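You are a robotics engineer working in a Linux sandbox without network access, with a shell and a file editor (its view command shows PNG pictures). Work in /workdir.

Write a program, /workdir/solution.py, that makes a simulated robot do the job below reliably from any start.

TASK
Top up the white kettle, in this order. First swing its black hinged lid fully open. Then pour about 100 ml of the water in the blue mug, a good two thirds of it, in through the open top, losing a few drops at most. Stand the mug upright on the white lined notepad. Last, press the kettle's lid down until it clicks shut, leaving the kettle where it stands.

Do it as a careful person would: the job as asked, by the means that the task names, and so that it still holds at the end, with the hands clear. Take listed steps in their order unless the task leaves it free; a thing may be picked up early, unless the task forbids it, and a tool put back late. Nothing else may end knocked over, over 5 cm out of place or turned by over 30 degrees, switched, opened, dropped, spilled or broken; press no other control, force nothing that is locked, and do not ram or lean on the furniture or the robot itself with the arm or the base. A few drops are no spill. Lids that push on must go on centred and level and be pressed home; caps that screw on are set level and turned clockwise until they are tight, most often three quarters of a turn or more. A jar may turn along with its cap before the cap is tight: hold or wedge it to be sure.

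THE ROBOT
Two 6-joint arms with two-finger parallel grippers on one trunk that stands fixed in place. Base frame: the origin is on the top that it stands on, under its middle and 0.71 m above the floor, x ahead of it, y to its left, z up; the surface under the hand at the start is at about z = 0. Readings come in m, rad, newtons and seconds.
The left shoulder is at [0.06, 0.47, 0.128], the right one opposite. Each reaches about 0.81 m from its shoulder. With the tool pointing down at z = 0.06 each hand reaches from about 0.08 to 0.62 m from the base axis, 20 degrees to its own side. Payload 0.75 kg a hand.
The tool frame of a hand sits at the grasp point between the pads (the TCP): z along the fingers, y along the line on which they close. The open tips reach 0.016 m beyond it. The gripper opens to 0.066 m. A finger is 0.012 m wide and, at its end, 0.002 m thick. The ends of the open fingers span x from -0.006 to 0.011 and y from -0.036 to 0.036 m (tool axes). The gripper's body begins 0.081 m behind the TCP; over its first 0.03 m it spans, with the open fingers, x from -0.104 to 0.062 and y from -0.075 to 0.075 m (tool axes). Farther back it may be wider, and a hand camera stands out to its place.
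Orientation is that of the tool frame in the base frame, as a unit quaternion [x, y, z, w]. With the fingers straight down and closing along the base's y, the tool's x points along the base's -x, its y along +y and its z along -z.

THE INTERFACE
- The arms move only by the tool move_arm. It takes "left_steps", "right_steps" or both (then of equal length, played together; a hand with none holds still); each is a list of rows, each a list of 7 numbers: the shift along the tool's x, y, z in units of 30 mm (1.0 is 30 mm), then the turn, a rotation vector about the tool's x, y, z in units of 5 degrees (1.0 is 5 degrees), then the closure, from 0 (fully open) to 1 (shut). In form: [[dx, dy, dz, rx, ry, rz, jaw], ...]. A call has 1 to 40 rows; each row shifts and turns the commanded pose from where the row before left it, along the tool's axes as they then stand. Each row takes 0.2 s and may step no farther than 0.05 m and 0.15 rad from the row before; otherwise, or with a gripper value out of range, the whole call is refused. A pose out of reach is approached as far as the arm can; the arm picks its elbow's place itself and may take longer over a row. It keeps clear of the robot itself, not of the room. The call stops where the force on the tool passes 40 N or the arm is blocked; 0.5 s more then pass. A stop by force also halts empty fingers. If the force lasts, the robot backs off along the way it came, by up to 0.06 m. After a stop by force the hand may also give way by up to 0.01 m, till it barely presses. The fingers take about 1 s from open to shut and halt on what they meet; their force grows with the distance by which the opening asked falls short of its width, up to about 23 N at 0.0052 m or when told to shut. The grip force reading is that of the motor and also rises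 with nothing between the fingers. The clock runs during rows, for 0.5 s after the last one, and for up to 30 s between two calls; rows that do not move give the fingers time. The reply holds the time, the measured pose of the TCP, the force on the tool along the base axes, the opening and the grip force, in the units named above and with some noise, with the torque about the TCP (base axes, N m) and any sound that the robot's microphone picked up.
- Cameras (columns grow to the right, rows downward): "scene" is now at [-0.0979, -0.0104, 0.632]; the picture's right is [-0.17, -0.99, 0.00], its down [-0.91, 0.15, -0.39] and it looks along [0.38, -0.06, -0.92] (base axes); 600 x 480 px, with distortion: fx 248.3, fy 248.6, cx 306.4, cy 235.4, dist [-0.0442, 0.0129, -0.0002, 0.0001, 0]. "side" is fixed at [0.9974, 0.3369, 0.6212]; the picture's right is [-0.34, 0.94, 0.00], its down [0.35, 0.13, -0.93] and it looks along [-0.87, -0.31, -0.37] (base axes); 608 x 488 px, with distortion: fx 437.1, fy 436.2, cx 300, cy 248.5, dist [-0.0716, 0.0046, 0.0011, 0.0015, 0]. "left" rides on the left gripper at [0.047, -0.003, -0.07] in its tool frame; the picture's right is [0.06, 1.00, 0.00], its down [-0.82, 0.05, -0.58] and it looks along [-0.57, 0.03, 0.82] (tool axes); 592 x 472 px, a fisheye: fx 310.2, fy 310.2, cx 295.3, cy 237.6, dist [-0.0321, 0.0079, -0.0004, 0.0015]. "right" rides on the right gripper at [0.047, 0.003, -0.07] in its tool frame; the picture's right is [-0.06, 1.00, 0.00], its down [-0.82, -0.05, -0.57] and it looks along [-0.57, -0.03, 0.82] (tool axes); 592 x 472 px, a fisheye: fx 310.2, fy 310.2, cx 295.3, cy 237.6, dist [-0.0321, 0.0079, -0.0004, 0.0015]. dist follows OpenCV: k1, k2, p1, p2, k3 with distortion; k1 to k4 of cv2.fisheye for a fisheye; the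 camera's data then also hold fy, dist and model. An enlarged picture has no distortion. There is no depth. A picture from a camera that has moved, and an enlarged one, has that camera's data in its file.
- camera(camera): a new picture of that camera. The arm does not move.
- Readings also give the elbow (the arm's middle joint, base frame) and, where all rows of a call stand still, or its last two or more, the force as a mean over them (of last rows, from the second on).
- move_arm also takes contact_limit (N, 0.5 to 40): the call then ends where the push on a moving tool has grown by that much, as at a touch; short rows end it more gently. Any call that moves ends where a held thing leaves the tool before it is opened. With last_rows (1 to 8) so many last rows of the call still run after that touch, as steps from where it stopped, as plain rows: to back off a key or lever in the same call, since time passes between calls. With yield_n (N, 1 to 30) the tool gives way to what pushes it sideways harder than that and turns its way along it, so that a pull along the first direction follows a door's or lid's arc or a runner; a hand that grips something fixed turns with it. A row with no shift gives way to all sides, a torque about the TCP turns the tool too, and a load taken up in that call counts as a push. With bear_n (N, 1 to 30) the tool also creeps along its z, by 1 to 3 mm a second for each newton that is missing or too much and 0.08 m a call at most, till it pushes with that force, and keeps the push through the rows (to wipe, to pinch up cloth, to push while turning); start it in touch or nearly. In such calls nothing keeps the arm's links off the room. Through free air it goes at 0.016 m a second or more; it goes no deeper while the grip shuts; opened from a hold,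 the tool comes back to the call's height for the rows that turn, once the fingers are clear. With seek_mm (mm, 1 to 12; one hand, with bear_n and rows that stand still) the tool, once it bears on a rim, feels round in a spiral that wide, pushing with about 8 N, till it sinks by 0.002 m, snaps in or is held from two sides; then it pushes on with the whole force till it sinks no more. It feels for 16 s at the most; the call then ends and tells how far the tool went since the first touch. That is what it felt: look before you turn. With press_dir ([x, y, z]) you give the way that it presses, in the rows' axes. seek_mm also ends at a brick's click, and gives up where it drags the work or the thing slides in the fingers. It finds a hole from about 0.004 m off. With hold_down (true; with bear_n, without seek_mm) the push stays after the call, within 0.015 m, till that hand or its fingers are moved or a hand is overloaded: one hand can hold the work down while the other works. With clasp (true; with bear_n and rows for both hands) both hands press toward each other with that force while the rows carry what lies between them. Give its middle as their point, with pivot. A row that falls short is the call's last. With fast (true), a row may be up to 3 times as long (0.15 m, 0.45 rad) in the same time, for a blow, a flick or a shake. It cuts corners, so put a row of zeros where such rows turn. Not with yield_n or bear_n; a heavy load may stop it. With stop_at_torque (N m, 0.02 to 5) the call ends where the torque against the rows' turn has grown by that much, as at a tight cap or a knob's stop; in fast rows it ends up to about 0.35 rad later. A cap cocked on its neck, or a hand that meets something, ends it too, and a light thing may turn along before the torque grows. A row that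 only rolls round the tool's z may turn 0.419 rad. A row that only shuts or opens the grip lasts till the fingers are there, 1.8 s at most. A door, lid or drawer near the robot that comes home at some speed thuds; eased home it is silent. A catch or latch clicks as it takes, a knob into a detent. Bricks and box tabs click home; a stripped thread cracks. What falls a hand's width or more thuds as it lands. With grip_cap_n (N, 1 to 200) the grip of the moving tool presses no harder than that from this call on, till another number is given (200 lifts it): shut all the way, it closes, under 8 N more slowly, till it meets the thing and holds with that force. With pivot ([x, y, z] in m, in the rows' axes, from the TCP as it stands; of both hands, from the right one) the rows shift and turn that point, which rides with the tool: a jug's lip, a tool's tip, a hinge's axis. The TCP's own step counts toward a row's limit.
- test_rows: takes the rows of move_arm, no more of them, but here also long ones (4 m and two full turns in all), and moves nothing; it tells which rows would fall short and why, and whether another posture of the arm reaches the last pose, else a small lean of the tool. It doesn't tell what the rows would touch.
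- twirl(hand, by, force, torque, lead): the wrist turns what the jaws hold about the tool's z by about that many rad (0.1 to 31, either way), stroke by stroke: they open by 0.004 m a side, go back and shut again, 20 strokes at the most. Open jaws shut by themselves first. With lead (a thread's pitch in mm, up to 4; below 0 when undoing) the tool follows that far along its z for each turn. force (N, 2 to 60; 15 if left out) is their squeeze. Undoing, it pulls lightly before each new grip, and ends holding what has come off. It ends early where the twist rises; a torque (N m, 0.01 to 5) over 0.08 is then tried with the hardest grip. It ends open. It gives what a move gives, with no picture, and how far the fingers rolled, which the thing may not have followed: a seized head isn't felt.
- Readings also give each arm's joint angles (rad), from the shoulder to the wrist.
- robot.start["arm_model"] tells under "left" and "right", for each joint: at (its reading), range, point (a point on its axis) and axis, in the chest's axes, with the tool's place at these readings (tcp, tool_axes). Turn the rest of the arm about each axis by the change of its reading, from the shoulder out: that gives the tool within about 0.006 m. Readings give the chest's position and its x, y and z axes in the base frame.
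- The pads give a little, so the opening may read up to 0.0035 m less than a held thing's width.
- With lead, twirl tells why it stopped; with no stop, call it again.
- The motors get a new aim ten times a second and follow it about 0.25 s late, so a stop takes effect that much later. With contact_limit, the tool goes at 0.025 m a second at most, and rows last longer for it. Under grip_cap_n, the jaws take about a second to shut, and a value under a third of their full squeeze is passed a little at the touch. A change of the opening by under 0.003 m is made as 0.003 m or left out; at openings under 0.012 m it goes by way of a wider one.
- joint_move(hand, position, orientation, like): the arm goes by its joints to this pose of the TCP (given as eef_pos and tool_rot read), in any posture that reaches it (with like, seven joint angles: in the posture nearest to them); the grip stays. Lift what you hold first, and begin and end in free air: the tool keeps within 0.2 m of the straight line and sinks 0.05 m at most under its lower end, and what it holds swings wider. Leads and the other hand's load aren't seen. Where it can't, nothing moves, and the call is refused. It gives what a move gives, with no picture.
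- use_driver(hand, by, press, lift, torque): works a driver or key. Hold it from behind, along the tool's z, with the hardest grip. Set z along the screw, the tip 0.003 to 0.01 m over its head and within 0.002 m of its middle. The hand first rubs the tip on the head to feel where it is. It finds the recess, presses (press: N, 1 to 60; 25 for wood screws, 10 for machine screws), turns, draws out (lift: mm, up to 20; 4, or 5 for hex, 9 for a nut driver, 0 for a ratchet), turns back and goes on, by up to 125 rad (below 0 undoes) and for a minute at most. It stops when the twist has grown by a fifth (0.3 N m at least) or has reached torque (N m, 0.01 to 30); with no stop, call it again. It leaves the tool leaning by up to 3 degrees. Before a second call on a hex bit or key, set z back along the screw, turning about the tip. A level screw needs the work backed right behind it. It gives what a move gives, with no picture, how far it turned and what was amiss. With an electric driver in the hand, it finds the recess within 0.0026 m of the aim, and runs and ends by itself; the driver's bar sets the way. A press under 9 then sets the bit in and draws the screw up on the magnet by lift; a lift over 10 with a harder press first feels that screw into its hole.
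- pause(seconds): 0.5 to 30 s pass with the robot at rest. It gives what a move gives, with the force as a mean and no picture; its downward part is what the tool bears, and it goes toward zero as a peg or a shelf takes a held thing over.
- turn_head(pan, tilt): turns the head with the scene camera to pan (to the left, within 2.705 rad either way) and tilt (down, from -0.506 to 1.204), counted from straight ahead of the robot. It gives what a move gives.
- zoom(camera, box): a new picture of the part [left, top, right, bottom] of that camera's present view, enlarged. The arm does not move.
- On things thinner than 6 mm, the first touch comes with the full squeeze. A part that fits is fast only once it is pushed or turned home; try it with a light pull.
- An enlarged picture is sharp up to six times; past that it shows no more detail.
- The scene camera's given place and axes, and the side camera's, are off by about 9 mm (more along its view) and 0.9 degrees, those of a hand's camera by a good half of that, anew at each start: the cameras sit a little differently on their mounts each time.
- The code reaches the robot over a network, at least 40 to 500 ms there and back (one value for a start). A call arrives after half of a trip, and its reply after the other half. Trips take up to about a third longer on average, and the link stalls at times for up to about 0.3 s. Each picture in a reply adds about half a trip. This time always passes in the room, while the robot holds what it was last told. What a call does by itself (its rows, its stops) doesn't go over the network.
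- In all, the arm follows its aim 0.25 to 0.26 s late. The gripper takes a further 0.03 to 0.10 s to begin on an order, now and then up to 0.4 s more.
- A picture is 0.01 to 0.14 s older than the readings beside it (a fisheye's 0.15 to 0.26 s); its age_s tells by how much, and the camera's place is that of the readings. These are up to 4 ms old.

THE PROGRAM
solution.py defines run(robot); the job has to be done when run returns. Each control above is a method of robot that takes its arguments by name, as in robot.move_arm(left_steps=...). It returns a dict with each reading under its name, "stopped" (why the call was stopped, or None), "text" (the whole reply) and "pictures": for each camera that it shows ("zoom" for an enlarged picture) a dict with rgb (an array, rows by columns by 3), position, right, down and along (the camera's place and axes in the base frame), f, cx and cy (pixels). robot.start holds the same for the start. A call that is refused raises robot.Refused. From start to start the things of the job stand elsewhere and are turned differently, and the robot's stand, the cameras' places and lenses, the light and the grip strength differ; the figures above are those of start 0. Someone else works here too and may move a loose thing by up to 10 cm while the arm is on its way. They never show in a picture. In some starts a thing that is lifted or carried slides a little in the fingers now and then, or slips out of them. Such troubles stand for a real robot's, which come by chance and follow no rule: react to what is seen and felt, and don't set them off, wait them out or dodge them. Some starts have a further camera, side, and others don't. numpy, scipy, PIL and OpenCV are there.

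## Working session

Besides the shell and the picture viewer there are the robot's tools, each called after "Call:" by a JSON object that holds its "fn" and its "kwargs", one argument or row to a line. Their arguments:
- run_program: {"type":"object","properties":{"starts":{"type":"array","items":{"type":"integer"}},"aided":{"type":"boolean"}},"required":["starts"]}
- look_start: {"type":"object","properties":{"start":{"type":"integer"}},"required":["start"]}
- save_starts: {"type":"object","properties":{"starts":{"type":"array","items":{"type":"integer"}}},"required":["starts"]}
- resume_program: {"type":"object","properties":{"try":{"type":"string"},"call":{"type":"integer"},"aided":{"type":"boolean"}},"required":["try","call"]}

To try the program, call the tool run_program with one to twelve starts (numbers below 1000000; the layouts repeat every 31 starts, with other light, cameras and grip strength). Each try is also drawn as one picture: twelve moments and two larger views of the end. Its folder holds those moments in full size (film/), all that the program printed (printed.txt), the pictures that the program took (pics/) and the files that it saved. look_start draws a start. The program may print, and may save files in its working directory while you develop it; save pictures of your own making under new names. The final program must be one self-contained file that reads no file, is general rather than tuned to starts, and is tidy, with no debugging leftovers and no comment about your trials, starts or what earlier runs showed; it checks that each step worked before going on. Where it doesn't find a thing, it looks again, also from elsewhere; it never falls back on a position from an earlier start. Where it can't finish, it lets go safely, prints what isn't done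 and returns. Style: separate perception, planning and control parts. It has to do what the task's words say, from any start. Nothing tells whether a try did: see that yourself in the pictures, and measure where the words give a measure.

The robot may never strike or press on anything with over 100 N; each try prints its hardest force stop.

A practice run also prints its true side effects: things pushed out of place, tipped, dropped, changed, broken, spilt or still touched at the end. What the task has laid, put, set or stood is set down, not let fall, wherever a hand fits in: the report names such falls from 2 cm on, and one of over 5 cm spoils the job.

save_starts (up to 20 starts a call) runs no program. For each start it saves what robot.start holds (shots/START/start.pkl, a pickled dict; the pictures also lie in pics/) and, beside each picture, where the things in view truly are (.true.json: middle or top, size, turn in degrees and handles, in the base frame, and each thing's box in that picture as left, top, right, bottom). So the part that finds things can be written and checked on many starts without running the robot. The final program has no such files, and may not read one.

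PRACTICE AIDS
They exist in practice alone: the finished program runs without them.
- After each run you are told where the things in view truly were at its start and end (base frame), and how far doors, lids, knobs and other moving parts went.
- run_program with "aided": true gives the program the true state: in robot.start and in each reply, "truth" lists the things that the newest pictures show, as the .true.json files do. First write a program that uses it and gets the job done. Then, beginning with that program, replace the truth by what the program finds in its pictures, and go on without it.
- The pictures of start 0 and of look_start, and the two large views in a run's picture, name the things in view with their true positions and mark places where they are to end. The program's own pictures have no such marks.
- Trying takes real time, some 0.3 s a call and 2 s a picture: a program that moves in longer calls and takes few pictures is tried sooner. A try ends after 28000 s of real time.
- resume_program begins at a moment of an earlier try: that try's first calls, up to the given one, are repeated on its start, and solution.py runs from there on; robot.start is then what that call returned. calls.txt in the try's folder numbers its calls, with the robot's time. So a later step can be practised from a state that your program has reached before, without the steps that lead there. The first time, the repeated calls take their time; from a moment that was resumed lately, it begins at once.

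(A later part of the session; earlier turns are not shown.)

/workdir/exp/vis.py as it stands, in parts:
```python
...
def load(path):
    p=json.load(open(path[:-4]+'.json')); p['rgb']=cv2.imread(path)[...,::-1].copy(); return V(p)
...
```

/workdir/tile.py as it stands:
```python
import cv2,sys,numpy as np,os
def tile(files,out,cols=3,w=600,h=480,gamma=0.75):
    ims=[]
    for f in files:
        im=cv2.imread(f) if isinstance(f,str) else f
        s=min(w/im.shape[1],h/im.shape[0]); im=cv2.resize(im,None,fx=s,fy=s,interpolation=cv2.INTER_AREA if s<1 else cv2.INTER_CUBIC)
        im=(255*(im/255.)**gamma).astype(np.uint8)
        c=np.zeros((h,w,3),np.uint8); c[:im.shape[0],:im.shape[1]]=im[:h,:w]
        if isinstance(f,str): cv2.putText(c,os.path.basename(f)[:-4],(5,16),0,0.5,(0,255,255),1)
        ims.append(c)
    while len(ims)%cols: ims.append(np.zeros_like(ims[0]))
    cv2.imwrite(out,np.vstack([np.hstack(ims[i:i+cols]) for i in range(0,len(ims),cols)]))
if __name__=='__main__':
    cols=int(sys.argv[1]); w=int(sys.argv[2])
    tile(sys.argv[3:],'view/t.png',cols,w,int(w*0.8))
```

Call:
{"fn": "resume_program", "kwargs": {
  "try": "008_start18",
  "call": 14,
  "aided": true
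}}

```text
start 18: the program ran to its end; ended at 86 s after 61 calls; force stops 0; side effects: none; picture: runs/012_start18/film.png
truly, at the start (base frame, m): kettle lid middle [0.294, -0.059, 0.199], turned to -0.0 degrees (shut 0.0, open 82.0); mug middle [0.101, -0.148, 0.048], turned -124.0 degrees; kettle middle [0.294, -0.031, 0.098], turned 89.0 degrees; scribble pad middle [0.367, -0.27, 0.005], turned 169.0 degrees; thick black marker middle [0.332, 0.503, 0.008], turned -97.0 degrees; long double marker cap middle [0.302, 0.483, 0.006], turned 81.0 degrees; broad pen nib middle [0.276, 0.466, 0.004], turned to 0.0 degrees (shut 0.0, open 2.0); grey twin-tip pen middle [0.337, 0.456, 0.004], turned -100.0 degrees; peach gel pen middle [0.346, 0.465, 0.005], turned -99.0 degrees; black sign pen middle [0.357, 0.439, 0.005], turned -99.0 degrees; black double marker middle [0.367, 0.472, 0.005], turned -99.0 degrees; black brush pen middle [0.373, 0.484, 0.005], turned -98.0 degrees; olive gel pen middle [0.333, 0.529, 0.004], turned -94.0 degrees; wooden pen tray middle [0.285, -0.55, 0.012], turned 0.0 degrees; frosted gel pen middle [0.3, 0.381, 0.004], turned -97.0 degrees; grey rollerball pen middle [0.334, 0.565, 0.005], turned -92.0 degrees
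truly, at the end (base frame, m): kettle lid middle [0.288, -0.012, 0.256], turned to 81.8 degrees (shut 0.0, open 82.0); mug middle [0.352, -0.273, 0.058], turned -126.0 degrees; kettle middle [0.288, -0.033, 0.098], turned 87.0 degrees; scribble pad middle [0.367, -0.27, 0.005], turned 169.0 degrees; wooden pen tray middle [0.285, -0.55, 0.012], turned 0.0 degrees; wiping cloth middle [0.525, -0.57, 0.001], its own corners [[0.426, -0.462, 0.001], [0.415, -0.655, 0.003], [0.611, -0.669, 0.004], [0.623, -0.475, 0.003]], 100% lying open; phone stand middle [0.564, -0.224, 0.037], turned -114.0 degrees; thick black marker middle [0.332, 0.503, 0.008], turned -97.0 degrees; long double marker cap middle [0.302, 0.483, 0.006], turned 81.0 degrees; broad pen nib middle [0.276, 0.466, 0.004], turned to 0.0 degrees (shut 0.0, open 2.0); grey twin-tip pen middle [0.337, 0.456, 0.004], turned -100.0 degrees; peach gel pen middle [0.346, 0.465, 0.005], turned -99.0 degrees; black sign pen middle [0.357, 0.439, 0.005], turned -99.0 degrees; black double marker middle [0.367, 0.472, 0.005], turned -99.0 degrees; black brush pen middle [0.373, 0.484, 0.005], turned -98.0 degrees; olive gel pen middle [0.333, 0.529, 0.004], turned -94.0 degrees
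truly, parts that move: kettle lid turns from 0 (shut) to 82 (open) degrees: -0 at the start, -0 to 82 on the way, 81.8 at the end; broad pen nib turns from 0 (shut) to 2 (open) degrees: 0 at the start, 0 to 0 on the way, 0 at the end; right table drawer slides from 0 (shut) to 280 (open) mm: 0 at the start, 0 to 0 on the way, 0 at the end; kettle switch turns from 0 (shut) to 14 (open) degrees: 0 at the start, 0 to 0 on the way, 0 at the end
.238], 'size': [0.116, 0.078, 0.095], 'yaw': -112.0, 'tilt': 55, 'foot_top_z': [0.153, 0.322], 'handles': [[0.34, -0.085, 0.205]]}
66 61.0 [ 0.3564 -0.0331  0.3024] err [-8.3  7.8 15.9  2.  -0.9  1.5] F [-0.3, 15.9, 20.5] gap 0.0048 32.9 []
   read tilt 67.05214683401513
      mug {'name': 'mug', 'centre': [0.365, -0.05, 0.237], 'size': [0.116, 0.078, 0.095], 'yaw': -108.0, 'tilt': 61, 'foot_top_z': [0.153, 0.321], 'handles': [[0.347, -0.087, 0.202]]}
70 62.7 [ 0.3545 -0.0342  0.3001] err [-6.1  6.  23.9  2.1 -2.2  1.5] F [-1.0, 13.6, 24.8] gap 0.0037 33.3 []
   read tilt 71.17305859429037
      mug {'name': 'mug', 'centre': [0.371, -0.051, 0.235], 'size': [0.116, 0.078, 0.095], 'yaw': -101.0, 'tilt': 67, 'foot_top_z': [0.152, 0.318], 'handles': [[0.356, -0.088, 0.198]]}
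      mug {'name': 'mug', 'centre': [0.371, -0.051, 0.235], 'size': [0.116, 0.078, 0.095], 'yaw': -101.0, 'tilt': 67, 'foot_top_z': [0.152, 0.318], 'handles': [[0.356, -0.088, 0.197]]}
      mug {'name': 'mug', 'centre': [0.337, -0.188, 0.262], 'size': [0.116, 0.078, 0.095], 'yaw': -123.0, 'tilt': 4, 'foot_top_z': [0.211, 0.313], 'handles': [[0.308, -0.233, 0.269]]}
over 72.6 [ 0.3983 -0.253   0.1248] err [-1.3 -0.2 -3.2 -0.3  0.6 -0. ] F [0.8, 0.5, 3.2] gap 0.0037 33.2 []
      mug {'name': 'mug', 'centre': [0.35, -0.276, 0.095], 'size': [0.116, 0.078, 0.095], 'yaw': -126.0, 'tilt': 4, 'foot_top_z': [0.043, 0.147], 'handles': [[0.319, -0.32, 0.101]]}
down 73.9 [ 0.3989 -0.2528  0.1168] err [-0.7  0.  -4.2 -0.3  0.6 -0. ] F [0.3, 1.2, 2.2] gap 0.0037 33.2 []
down 74.8 [ 0.3985 -0.2526  0.1101] err [-1.1  0.2 -3.9 -0.3  0.5 -0. ] F [1.1, 0.1, 2.9] gap 0.0037 32.9 []
down 75.8 [ 0.3985 -0.2527  0.1028] err [-1.1  0.1 -4.2 -0.3  0.5 -0. ] F [1.8, 0.0, 2.7] gap 0.0037 33.3 []
down 76.8 [ 0.3983 -0.2529  0.0954] err [-1.3 -0.1 -4.6 -0.3  0.6 -0. ] F [1.2, 1.8, 2.9] gap 0.0037 32.9 []
down 77.8 [ 0.3986 -0.2527  0.088 ] err [-1.   0.1 -5.  -0.3  0.6  0.1] F [2.0, 0.7, 2.5] gap 0.0037 32.8 []
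down 78.8 [ 0.3995 -0.2515  0.0867] err [-0.1  1.3  0.7  0.   0.3 -0. ] F [4.0, 3.8, 13.1] gap 0.0037 33.4 []
down 79.8 [ 0.3992 -0.2491  0.0856] err [-0.4  3.7  6.6  0.7 -0.2 -0.2] F [5.6, 4.8, 21.8] gap 0.0037 32.8 []
down 80.8 [ 0.4018 -0.2476  0.085 ] err [ 2.2  5.2 13.   1.3 -1.2 -0.1] F [6.4, 4.1, 29.2] gap 0.0044 32.9 []
      mug {'name': 'mug', 'centre': [0.353, -0.273, 0.06], 'size': [0.116, 0.078, 0.095], 'yaw': -126.0, 'tilt': 4, 'foot_top_z': [0.008, 0.112], 'handles': [[0.323, -0.316, 0.071]]}
```

```bash
cd /workdir && cut -c1-220 runs/012_start18/printed.txt | head -50; ls runs/012_start18/pics | grep png | tr '\n' ' '; python3 tile.py 4 480 $(ls runs/012_start18/pics/*.png | tail -n +12 | head -20)
```

```text
cal [-3.8 -1.4 -2.5  0.1 -0.  -0.2] 0.8970588235294118
lam -36.0
0 None
35 [ 1.0912  0.4006  0.8887 -0.405   1.3913 -0.8502]
55 [ 1.1946  0.1914  1.4071 -0.832   0.9776 -0.446 ]
75 [ 1.2933  0.1137  1.7096 -1.4323  0.9109  0.1198]
   fit [17.2 -7.  -4.9 -1.7 -3.9  0. ] 0.74 95
   fit [-1.5  1.1  2.3  0.1 -0.6  0. ] 0.73 93
at 31.6 [ 0.1534 -0.1179  0.0769] err [ 0.4 -0.7 -0.4 -0.1  0.4  0.1] F [0.4, 1.6, 6.0] gap 0.0401 0.0 []
grip 33.2 [ 0.1531 -0.118   0.0757] err [ 0.1 -0.8 -1.6 -0.3  0.1  0.4] F [-0.9, -7.4, 2.8] gap 0.0041 33.3 []
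lift 34.8 [ 0.1523 -0.1214  0.0916] err [ -0.7  -4.2 -20.7  -3.    0.6  -0.1] F [0.5, 0.8, -13.5] gap 0.0041 33.2 []
up 37.9 [ 0.1528 -0.1163  0.3341] err [-0.2  0.9 -8.2 -0.9  0.1 -0.1] F [-2.7, -14.7, -17.7] gap 0.0041 33.0 []
pre 51.3 [ 0.3776 -0.0224  0.2975] err [  7.6   3.7 -36.   -4.6   1.4   0.3] F [2.9, 0.2, -9.7] gap 0.0041 32.9 []
      mug {'name': 'mug', 'centre': [0.36, -0.041, 0.24], 'size': [0.116, 0.078, 0.095], 'yaw': -118.0, 'tilt': 39, 'foot_top_z': [0.159, 0.32], 'handles': [[0.335, -0.083, 0.217]]}
      mug {'name': 'mug', 'centre': [0.36, -0.041, 0.24], 'size': [0.116, 0.078, 0.095], 'yaw': -118.0, 'tilt': 39, 'foot_top_z': [0.159, 0.32], 'handles': [[0.335, -0.083, 0.217]]}
48 53.9 [ 0.3679 -0.0229  0.2991] err [  3.2   6.  -29.9  -3.4   1.9  -0.2] F [9.2, 19.9, 4.9] gap 0.0037 32.9 []
   read tilt 47.999405076332515
      mug {'name': 'mug', 'centre': [0.359, -0.04, 0.237], 'size': [0.116, 0.078, 0.095], 'yaw': -115.0, 'tilt': 47, 'foot_top_z': [0.154, 0.32], 'handles': [[0.335, -0.081, 0.21]]}
54 56.0 [ 0.362  -0.0249  0.3004] err [ -2.4   8.  -18.4  -1.2   1.6   0.3] F [3.2, 15.8, 7.6] gap 0.0041 33.4 []
   read tilt 55.05063177418069
      mug {'name': 'mug', 'centre': [0.357, -0.041, 0.237], 'size': [0.116, 0.078, 0.095], 'yaw': -115.0, 'tilt': 50, 'foot_top_z': [0.153, 0.321], 'handles': [[0.334, -0.081, 0.208]]}
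58 57.7 [ 0.3597 -0.026   0.3009] err [-6.8 10.2 -6.7  0.6  1.   0.8] F [0.3, 18.1, 12.0] gap 0.0048 33.3 []
   read tilt 59.15843671157407
      mug {'name': 'mug', 'centre': [0.357, -0.042, 0.238], 'size': [0.116, 0.078, 0.095], 'yaw': -116.0, 'tilt': 51, 'foot_top_z': [0.153, 0.322], 'handles': [[0.334, -0.08, 0.207]]}
62 59.4 [ 0.3589 -0.0298  0.3021] err [-8.3  9.9  4.9  1.6  0.   1.4] F [-0.3, 17.6, 15.9] gap 0.0048 33.0 []
   read tilt 63.31388548195342
      mug {'name': 'mug', 'centre': [0.361, -0.047, 0.238], 'size': [0.116, 0.078, 0.095], 'yaw': -112.0, 'tilt': 55, 'foot_top_z': [0.153, 0.322], 'handles': [[0.34, -0.085, 0.205]]}
66 61.0 [ 0.3564 -0.0331  0.3024] err [-8.3  7.8 15.9  2.  -0.9  1.5] F [-0.3, 15.9, 20.5] gap 0.0048 32.9 []
   read tilt 67.05214683401513
      mug {'name': 'mug', 'centre': [0.365, -0.05, 0.237], 'size': [0.116, 0.078, 0.095], 'yaw': -108.0, 'tilt': 61, 'foot_top_z': [0.153, 0.321], 'handles': [[0.347, -0.087, 0.202]]}
70 62.7 [ 0.3545 -0.0342  0.3001] err [-6.1  6.  23.9  2.1 -2.2  1.5] F [-1.0, 13.6, 24.8] gap 0.0037 33.3 []
   read tilt 71.17305859429037
      mug {'name': 'mug', 'centre': [0.371, -0.051, 0.235], 'size': [0.116, 0.078, 0.095], 'yaw': -101.0, 'tilt': 67, 'foot_top_z': [0.152, 0.318], 'handles': [[0.356, -0.088, 0.198]]}
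      mug {'name': 'mug', 'centre': [0.371, -0.051, 0.235], 'size': [0.116, 0.078, 0.095], 'yaw': -101.0, 'tilt': 67, 'foot_top_z': [0.152, 0.318], 'handles': [[0.356, -0.088, 0.197]]}
      mug {'name': 'mug', 'centre': [0.337, -0.188, 0.262], 'size': [0.116, 0.078, 0.095], 'yaw': -123.0, 'tilt': 4, 'foot_top_z': [0.211, 0.313], 'handles': [[0.308, -0.233, 0.269]]}
over 72.6 [ 0.3983 -0.253   0.1248] err [-1.3 -0.2 -3.2 -0.3  0.6 -0. ] F [0.8, 0.5, 3.2] gap 0.0037 33.2 []
      mug {'name': 'mug', 'centre': [0.35, -0.276, 0.095], 'size': [0.116, 0.078, 0.095], 'yaw': -126.0, 'tilt': 4, 'foot_top_z': [0.043, 0.147], 'handles': [[0.319, -0.32, 0.101]]}
down 73.9 [ 0.3989 -0.2528  0.1168] err [-0.7  0.  -4.2 -0.3  0.6 -0. ] F [0.3, 1.2, 2.2] gap 0.0037 33.2 []
down 74.8 [ 0.3985 -0.2526  0.1101] err [-1.1  0.2 -3.9 -0.3  0.5 -0. ] F [1.1, 0.1, 2.9] gap 0.0037 32.9 []
down 75.8 [ 0.3985 -0.2527  0.1028] err [-1.1  0.1 -4.2 -0.3  0.5 -0. ] F [1.8, 0.0, 2.7] gap 0.0037 33.3 []
down 76.8 [ 0.3983 -0.2529  0.0954] err [-1.3 -0.1 -4.6 -0.3  0.6 -0. ] F [1.2, 1.8, 2.9] gap 0.0037 32.9 []
down 77.8 [ 0.3986 -0.2527  0.088 ] err [-1.   0.1 -5.  -0.3  0.6  0.1] F [2.0, 0.7, 2.5] gap 0.0037 32.8 []
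down 78.8 [ 0.3995 -0.2515  0.0867] err [-0.1  1.3  0.7  0.   0.3 -0. ] F [4.0, 3.8, 13.1] gap 0.0037 33.4 []
down 79.8 [ 0.3992 -0.2491  0.0856] err [-0.4  3.7  6.6  0.7 -0.2 -0.2] F [5.6, 4.8, 21.8] gap 0.0037 32.8 []
down 80.8 [ 0.4018 -0.2476  0.085 ] err [ 2.2  5.2 13.   1.3 -1.2 -0.1] F [6.4, 4.1, 29.2] gap 0.0044 32.9 []
      mug {'name': 'mug', 'centre': [0.353, -0.273, 0.06], 'size': [0.116, 0.078, 0.095], 'yaw': -126.0, 'tilt': 4, 'foot_top_z': [0.008, 0.112], 'handles': [[0.323, -0.316, 0.071]]}
020_zoom.png 024_right.png 026_right.png 030_right.png 032_right.png 042_right.png 043_zoom.png 044_zoom.png 047_right.png 048_zoom.png 050_right.png 051_zoom.png 053_right.png 054_zoom.png 057_right.png 058_zoom.png 060_right.png 061_zoom.png 063_right.png 064_zoom.png 065_zoom.png 068_right.png 069_zoom.png 072_right.png 073_zoom.png 084_zoom.png 087_right.png 090_zoom.png 
```

View /workdir/view/t.png

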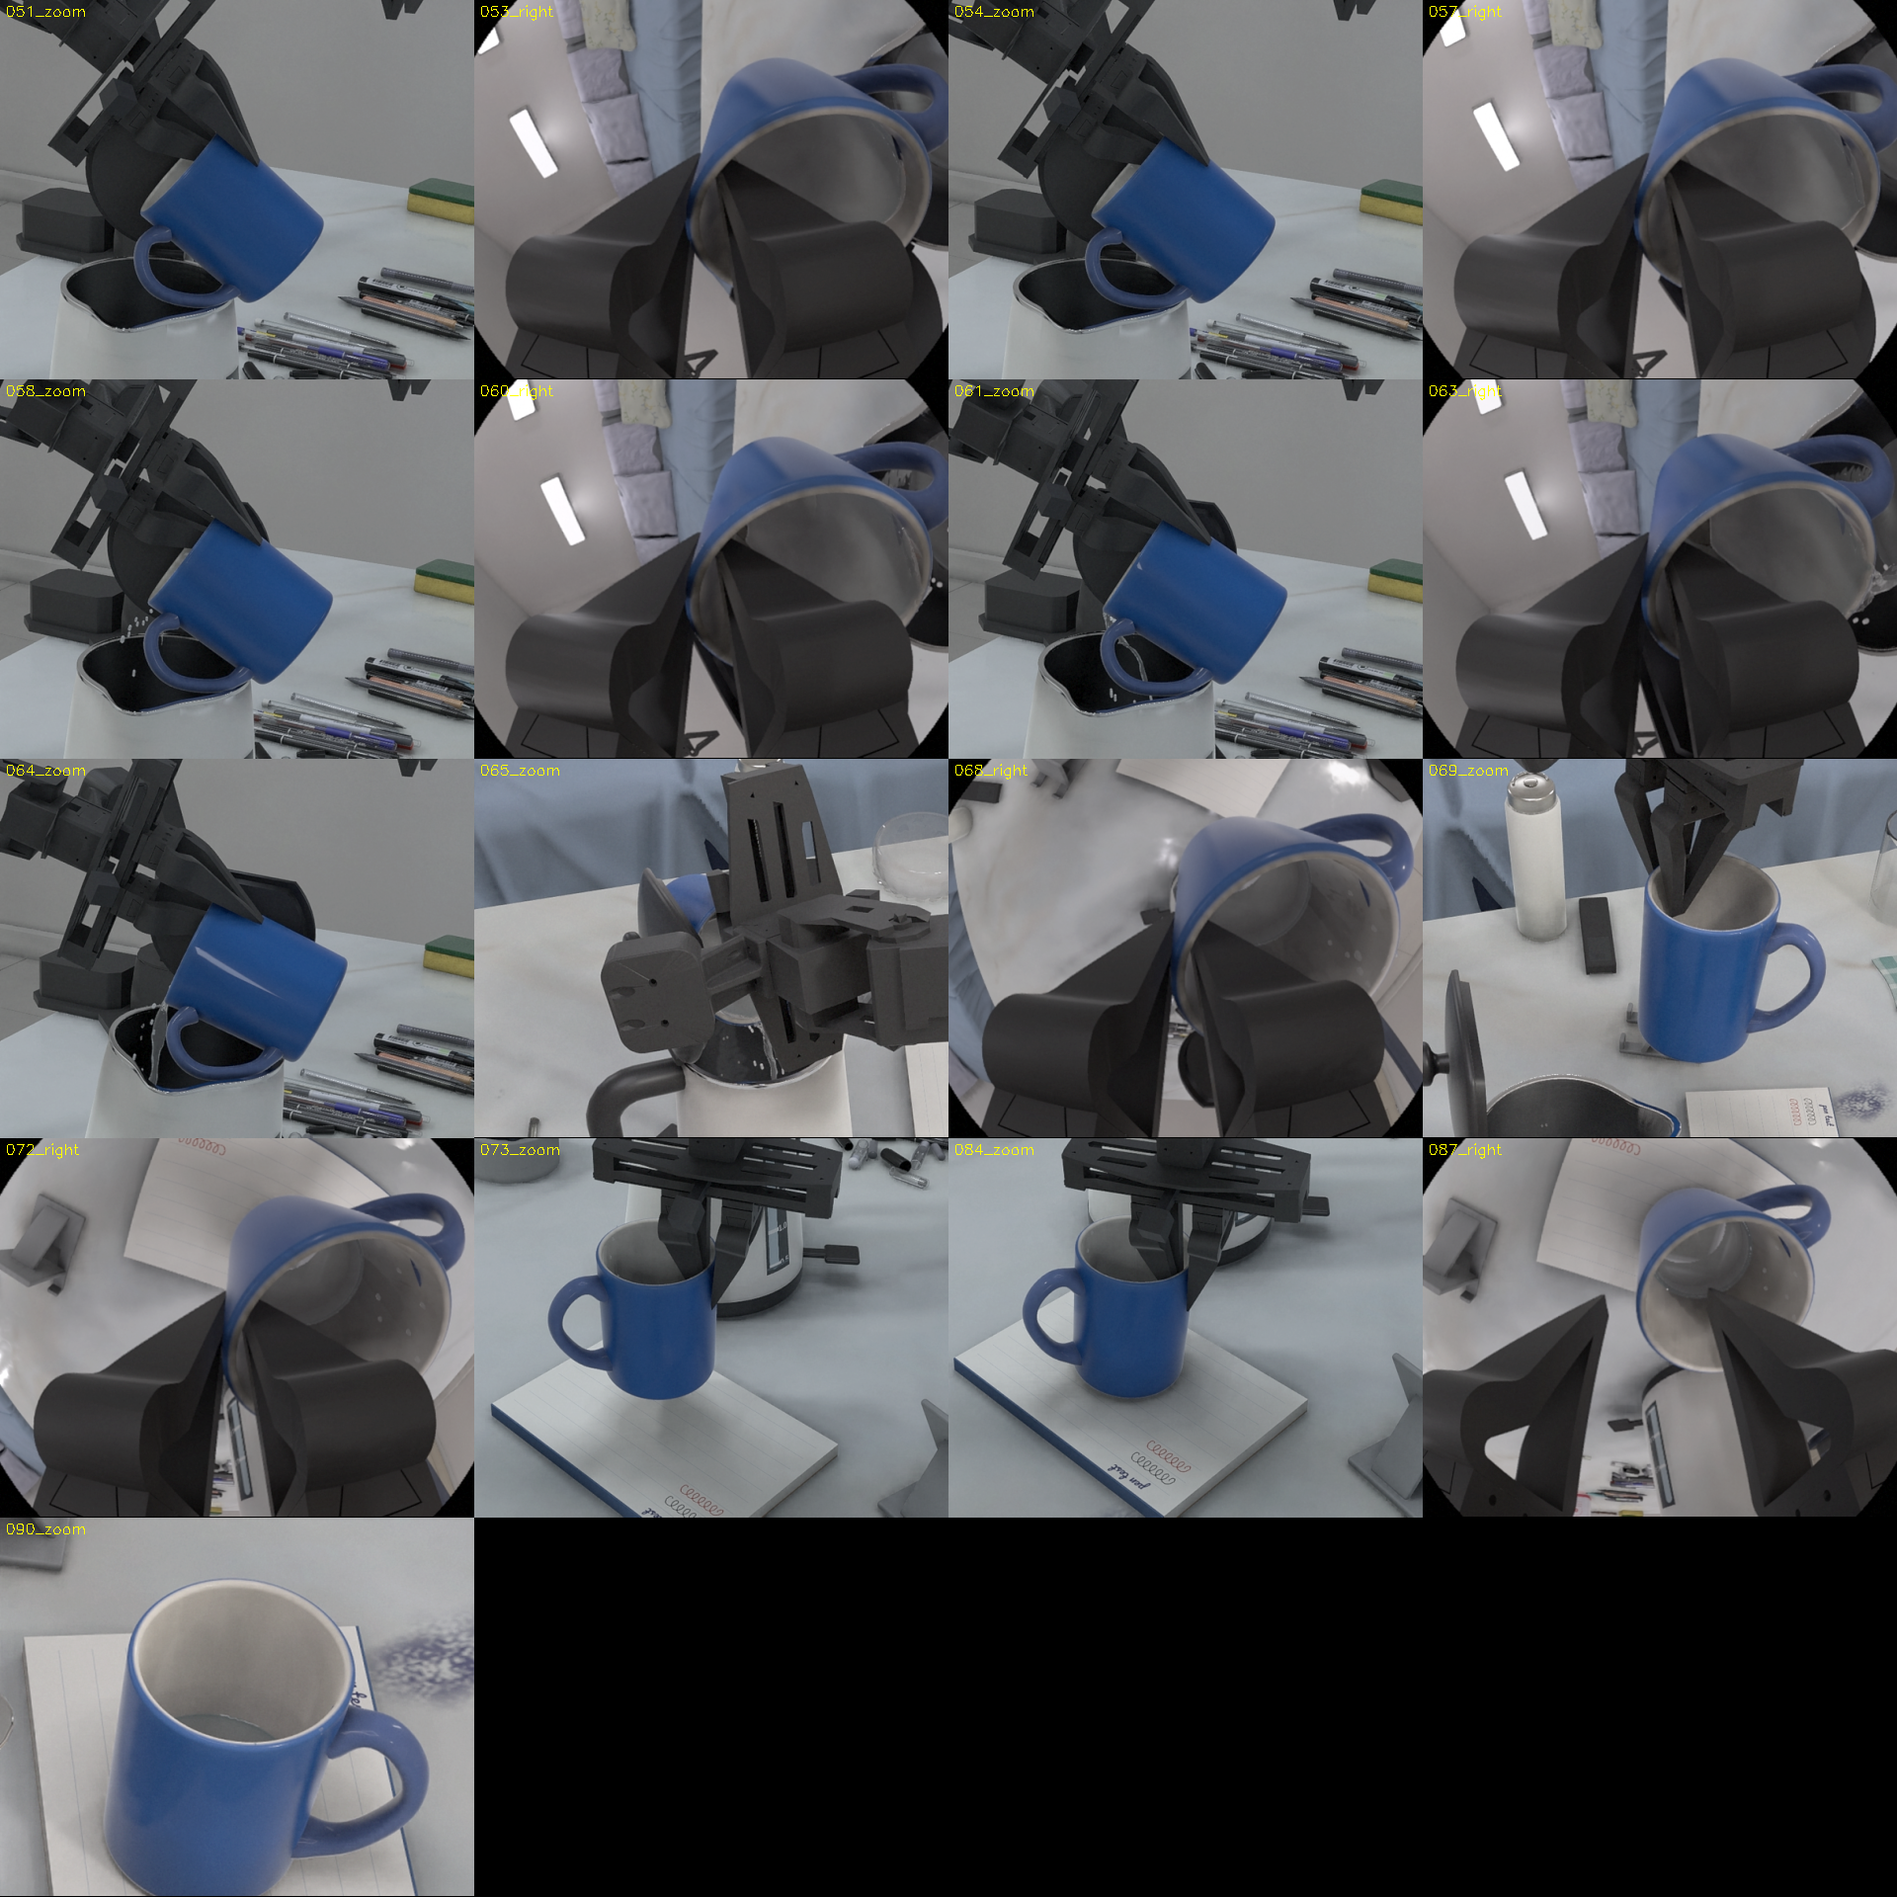

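```bash
cd /workdir && python3 - <<'E'
import cv2,numpy as np
ims=[]
for n in ['020_zoom','024_right','026_right','032_right','068_right','087_right']:
    im=cv2.imread(f'runs/012_start18/pics/{n}.png')
    if 'right' in n: im=im[20:330,230:592] if n>'025' else im[20:330,200:562]
    im=cv2.resize(im,(620,530),interpolation=cv2.INTER_CUBIC); ims.append(np.clip(im.astype(float)*1.7,0,255).astype(np.uint8))
cv2.imwrite('view/t.png',np.vstack([np.hstack(ims[:3]),np.hstack(ims[3:])]))
E
```

```text
(no output)
```

View /workdir/view/t.png

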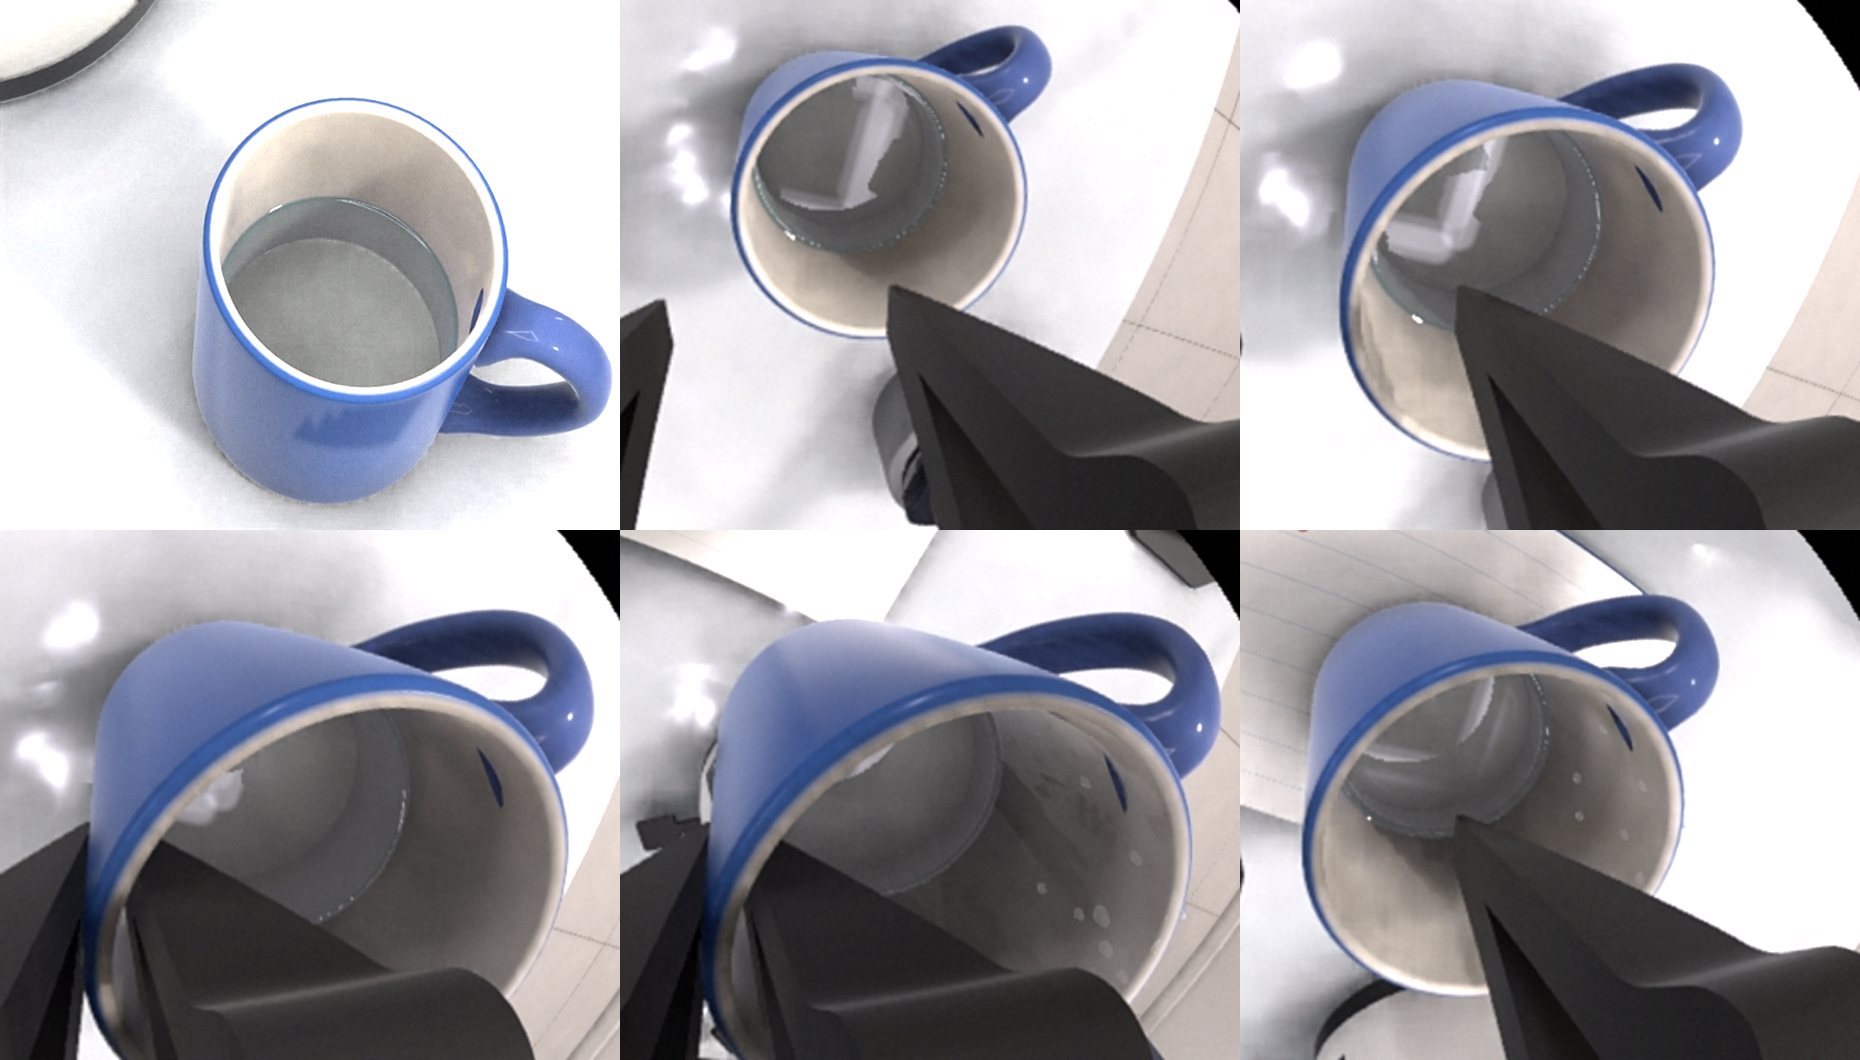

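```bash
cd /workdir && python3 - <<'E'
import cv2,numpy as np,json,pickle,glob
ims=[]
for n in ['003_start0/pics/001_zoom','003_start0/pics/003_zoom','006_start0/pics/043_zoom','006_start0/pics/046_zoom']:
    im=cv2.imread(f'runs/{n}.png'); print(im.shape, {k:v for k,v in json.load(open(f'runs/{n}.json')).items() if k in('f','cx','cy','position')})
    im=cv2.resize(im,(960,768),interpolation=cv2.INTER_CUBIC); ims.append((255*(im/255.)**0.55).astype(np.uint8))
cv2.imwrite('view/t.png',np.vstack([np.hstack(ims[:2]),np.hstack(ims[2:])]))
ms=[pickle.load(open(f,'rb'))['arm_model'] for f in sorted(glob.glob('shots/*/start.pkl'))]
print(ms[0]['right']); 
for f in sorted(glob.glob('shots/*/start.pkl'))[:31:4]:
    s=pickle.load(open(f,'rb')); print(s['chest position'],s['pictures']['scene']['position'],s['head pan, tilt'], s['arm_model']==ms[0])
E
```

```text
(479, 600, 3) {'position': [-0.0979, -0.0104, 0.632], 'f': 1071.3, 'cx': 437.1, 'cy': 371.8}
(486, 608, 3) {'position': [0.9974, 0.3369, 0.6212], 'f': 1501.2, 'cx': 313.1, 'cy': -22.3}
(486, 608, 3) {'position': [0.9974, 0.3369, 0.6212], 'f': 1817.2, 'cx': 409.3, 'cy': 144.9}
(479, 600, 3) {'position': [-0.0979, -0.0104, 0.632], 'f': 935.4, 'cx': 413.0, 'cy': 471.0}
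{'at': [0.00105, -0.33632, 0.0, 1.58546, -0.00227, 1.90049, -0.00279], 'range': [[-3.05433, 3.05433], [-1.81514, 1.22173], [0.0, 0.0], [0.03491, 3.10669], [-3.05433, 3.05433], [-1.8326, 2.19911], [-3.05433, 3.05433]], 'point': [[0.06, -0.47, -0.048], [0.06, -0.47, 0.0], [0.06, -0.47, 0.0], [0.0172, -0.47, 0.3029], [0.2069, -0.4698, 0.3661], [0.3018, -0.4697, 0.3978], [0.301, -0.47, 0.293]], 'axis': [[0.0, 0.0, 1.0], [-0.0011, 1.0, 0.0], [0.0, 0.0, 0.0], [-0.0011, 1.0, 0.0], [0.9487, 0.001, 0.3162], [-0.0003, 1.0, -0.0022], [-0.008, -0.0022, -1.0]], 'slides': [False, False, False, False, False, False, False], 'tcp': [0.3003, -0.4702, 0.198], 'tool_axes': [[-1.0, -0.0023, 0.0072], [-0.0023, 1.0, -0.0022], [-0.0072, -0.0022, -1.0]]}
[-0.0001, -0.0001, 0.128] [-0.0979 -0.0104  0.632 ] [-0.168, 1.173] True
[-0.0001, 0.0, 0.1281] [-0.0926 -0.0321  0.6421] [-0.445, 1.026] False
[-0.0001, 0.0002, 0.128] [-0.0999 -0.0092  0.6305] [-0.15, 1.196] False
[-0.0002, -0.0001, 0.128] [-0.0922 -0.021   0.6386] [-0.3, 1.073] False
[-0.0001, 0.0001, 0.1282] [-0.0926 -0.0259  0.6397] [-0.367, 1.058] False
[0.0002, 0.0, 0.1281] [-0.0963 -0.0268  0.6369] [-0.398, 1.098] False
[-0.0001, -0.0002, 0.1281] [-0.091 -0.031  0.643] [-0.422, 1.012] False
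[0.0001, 0.0001, 0.128] [-0.0862 -0.0056  0.6414] [-0.075, 1.033] False
```

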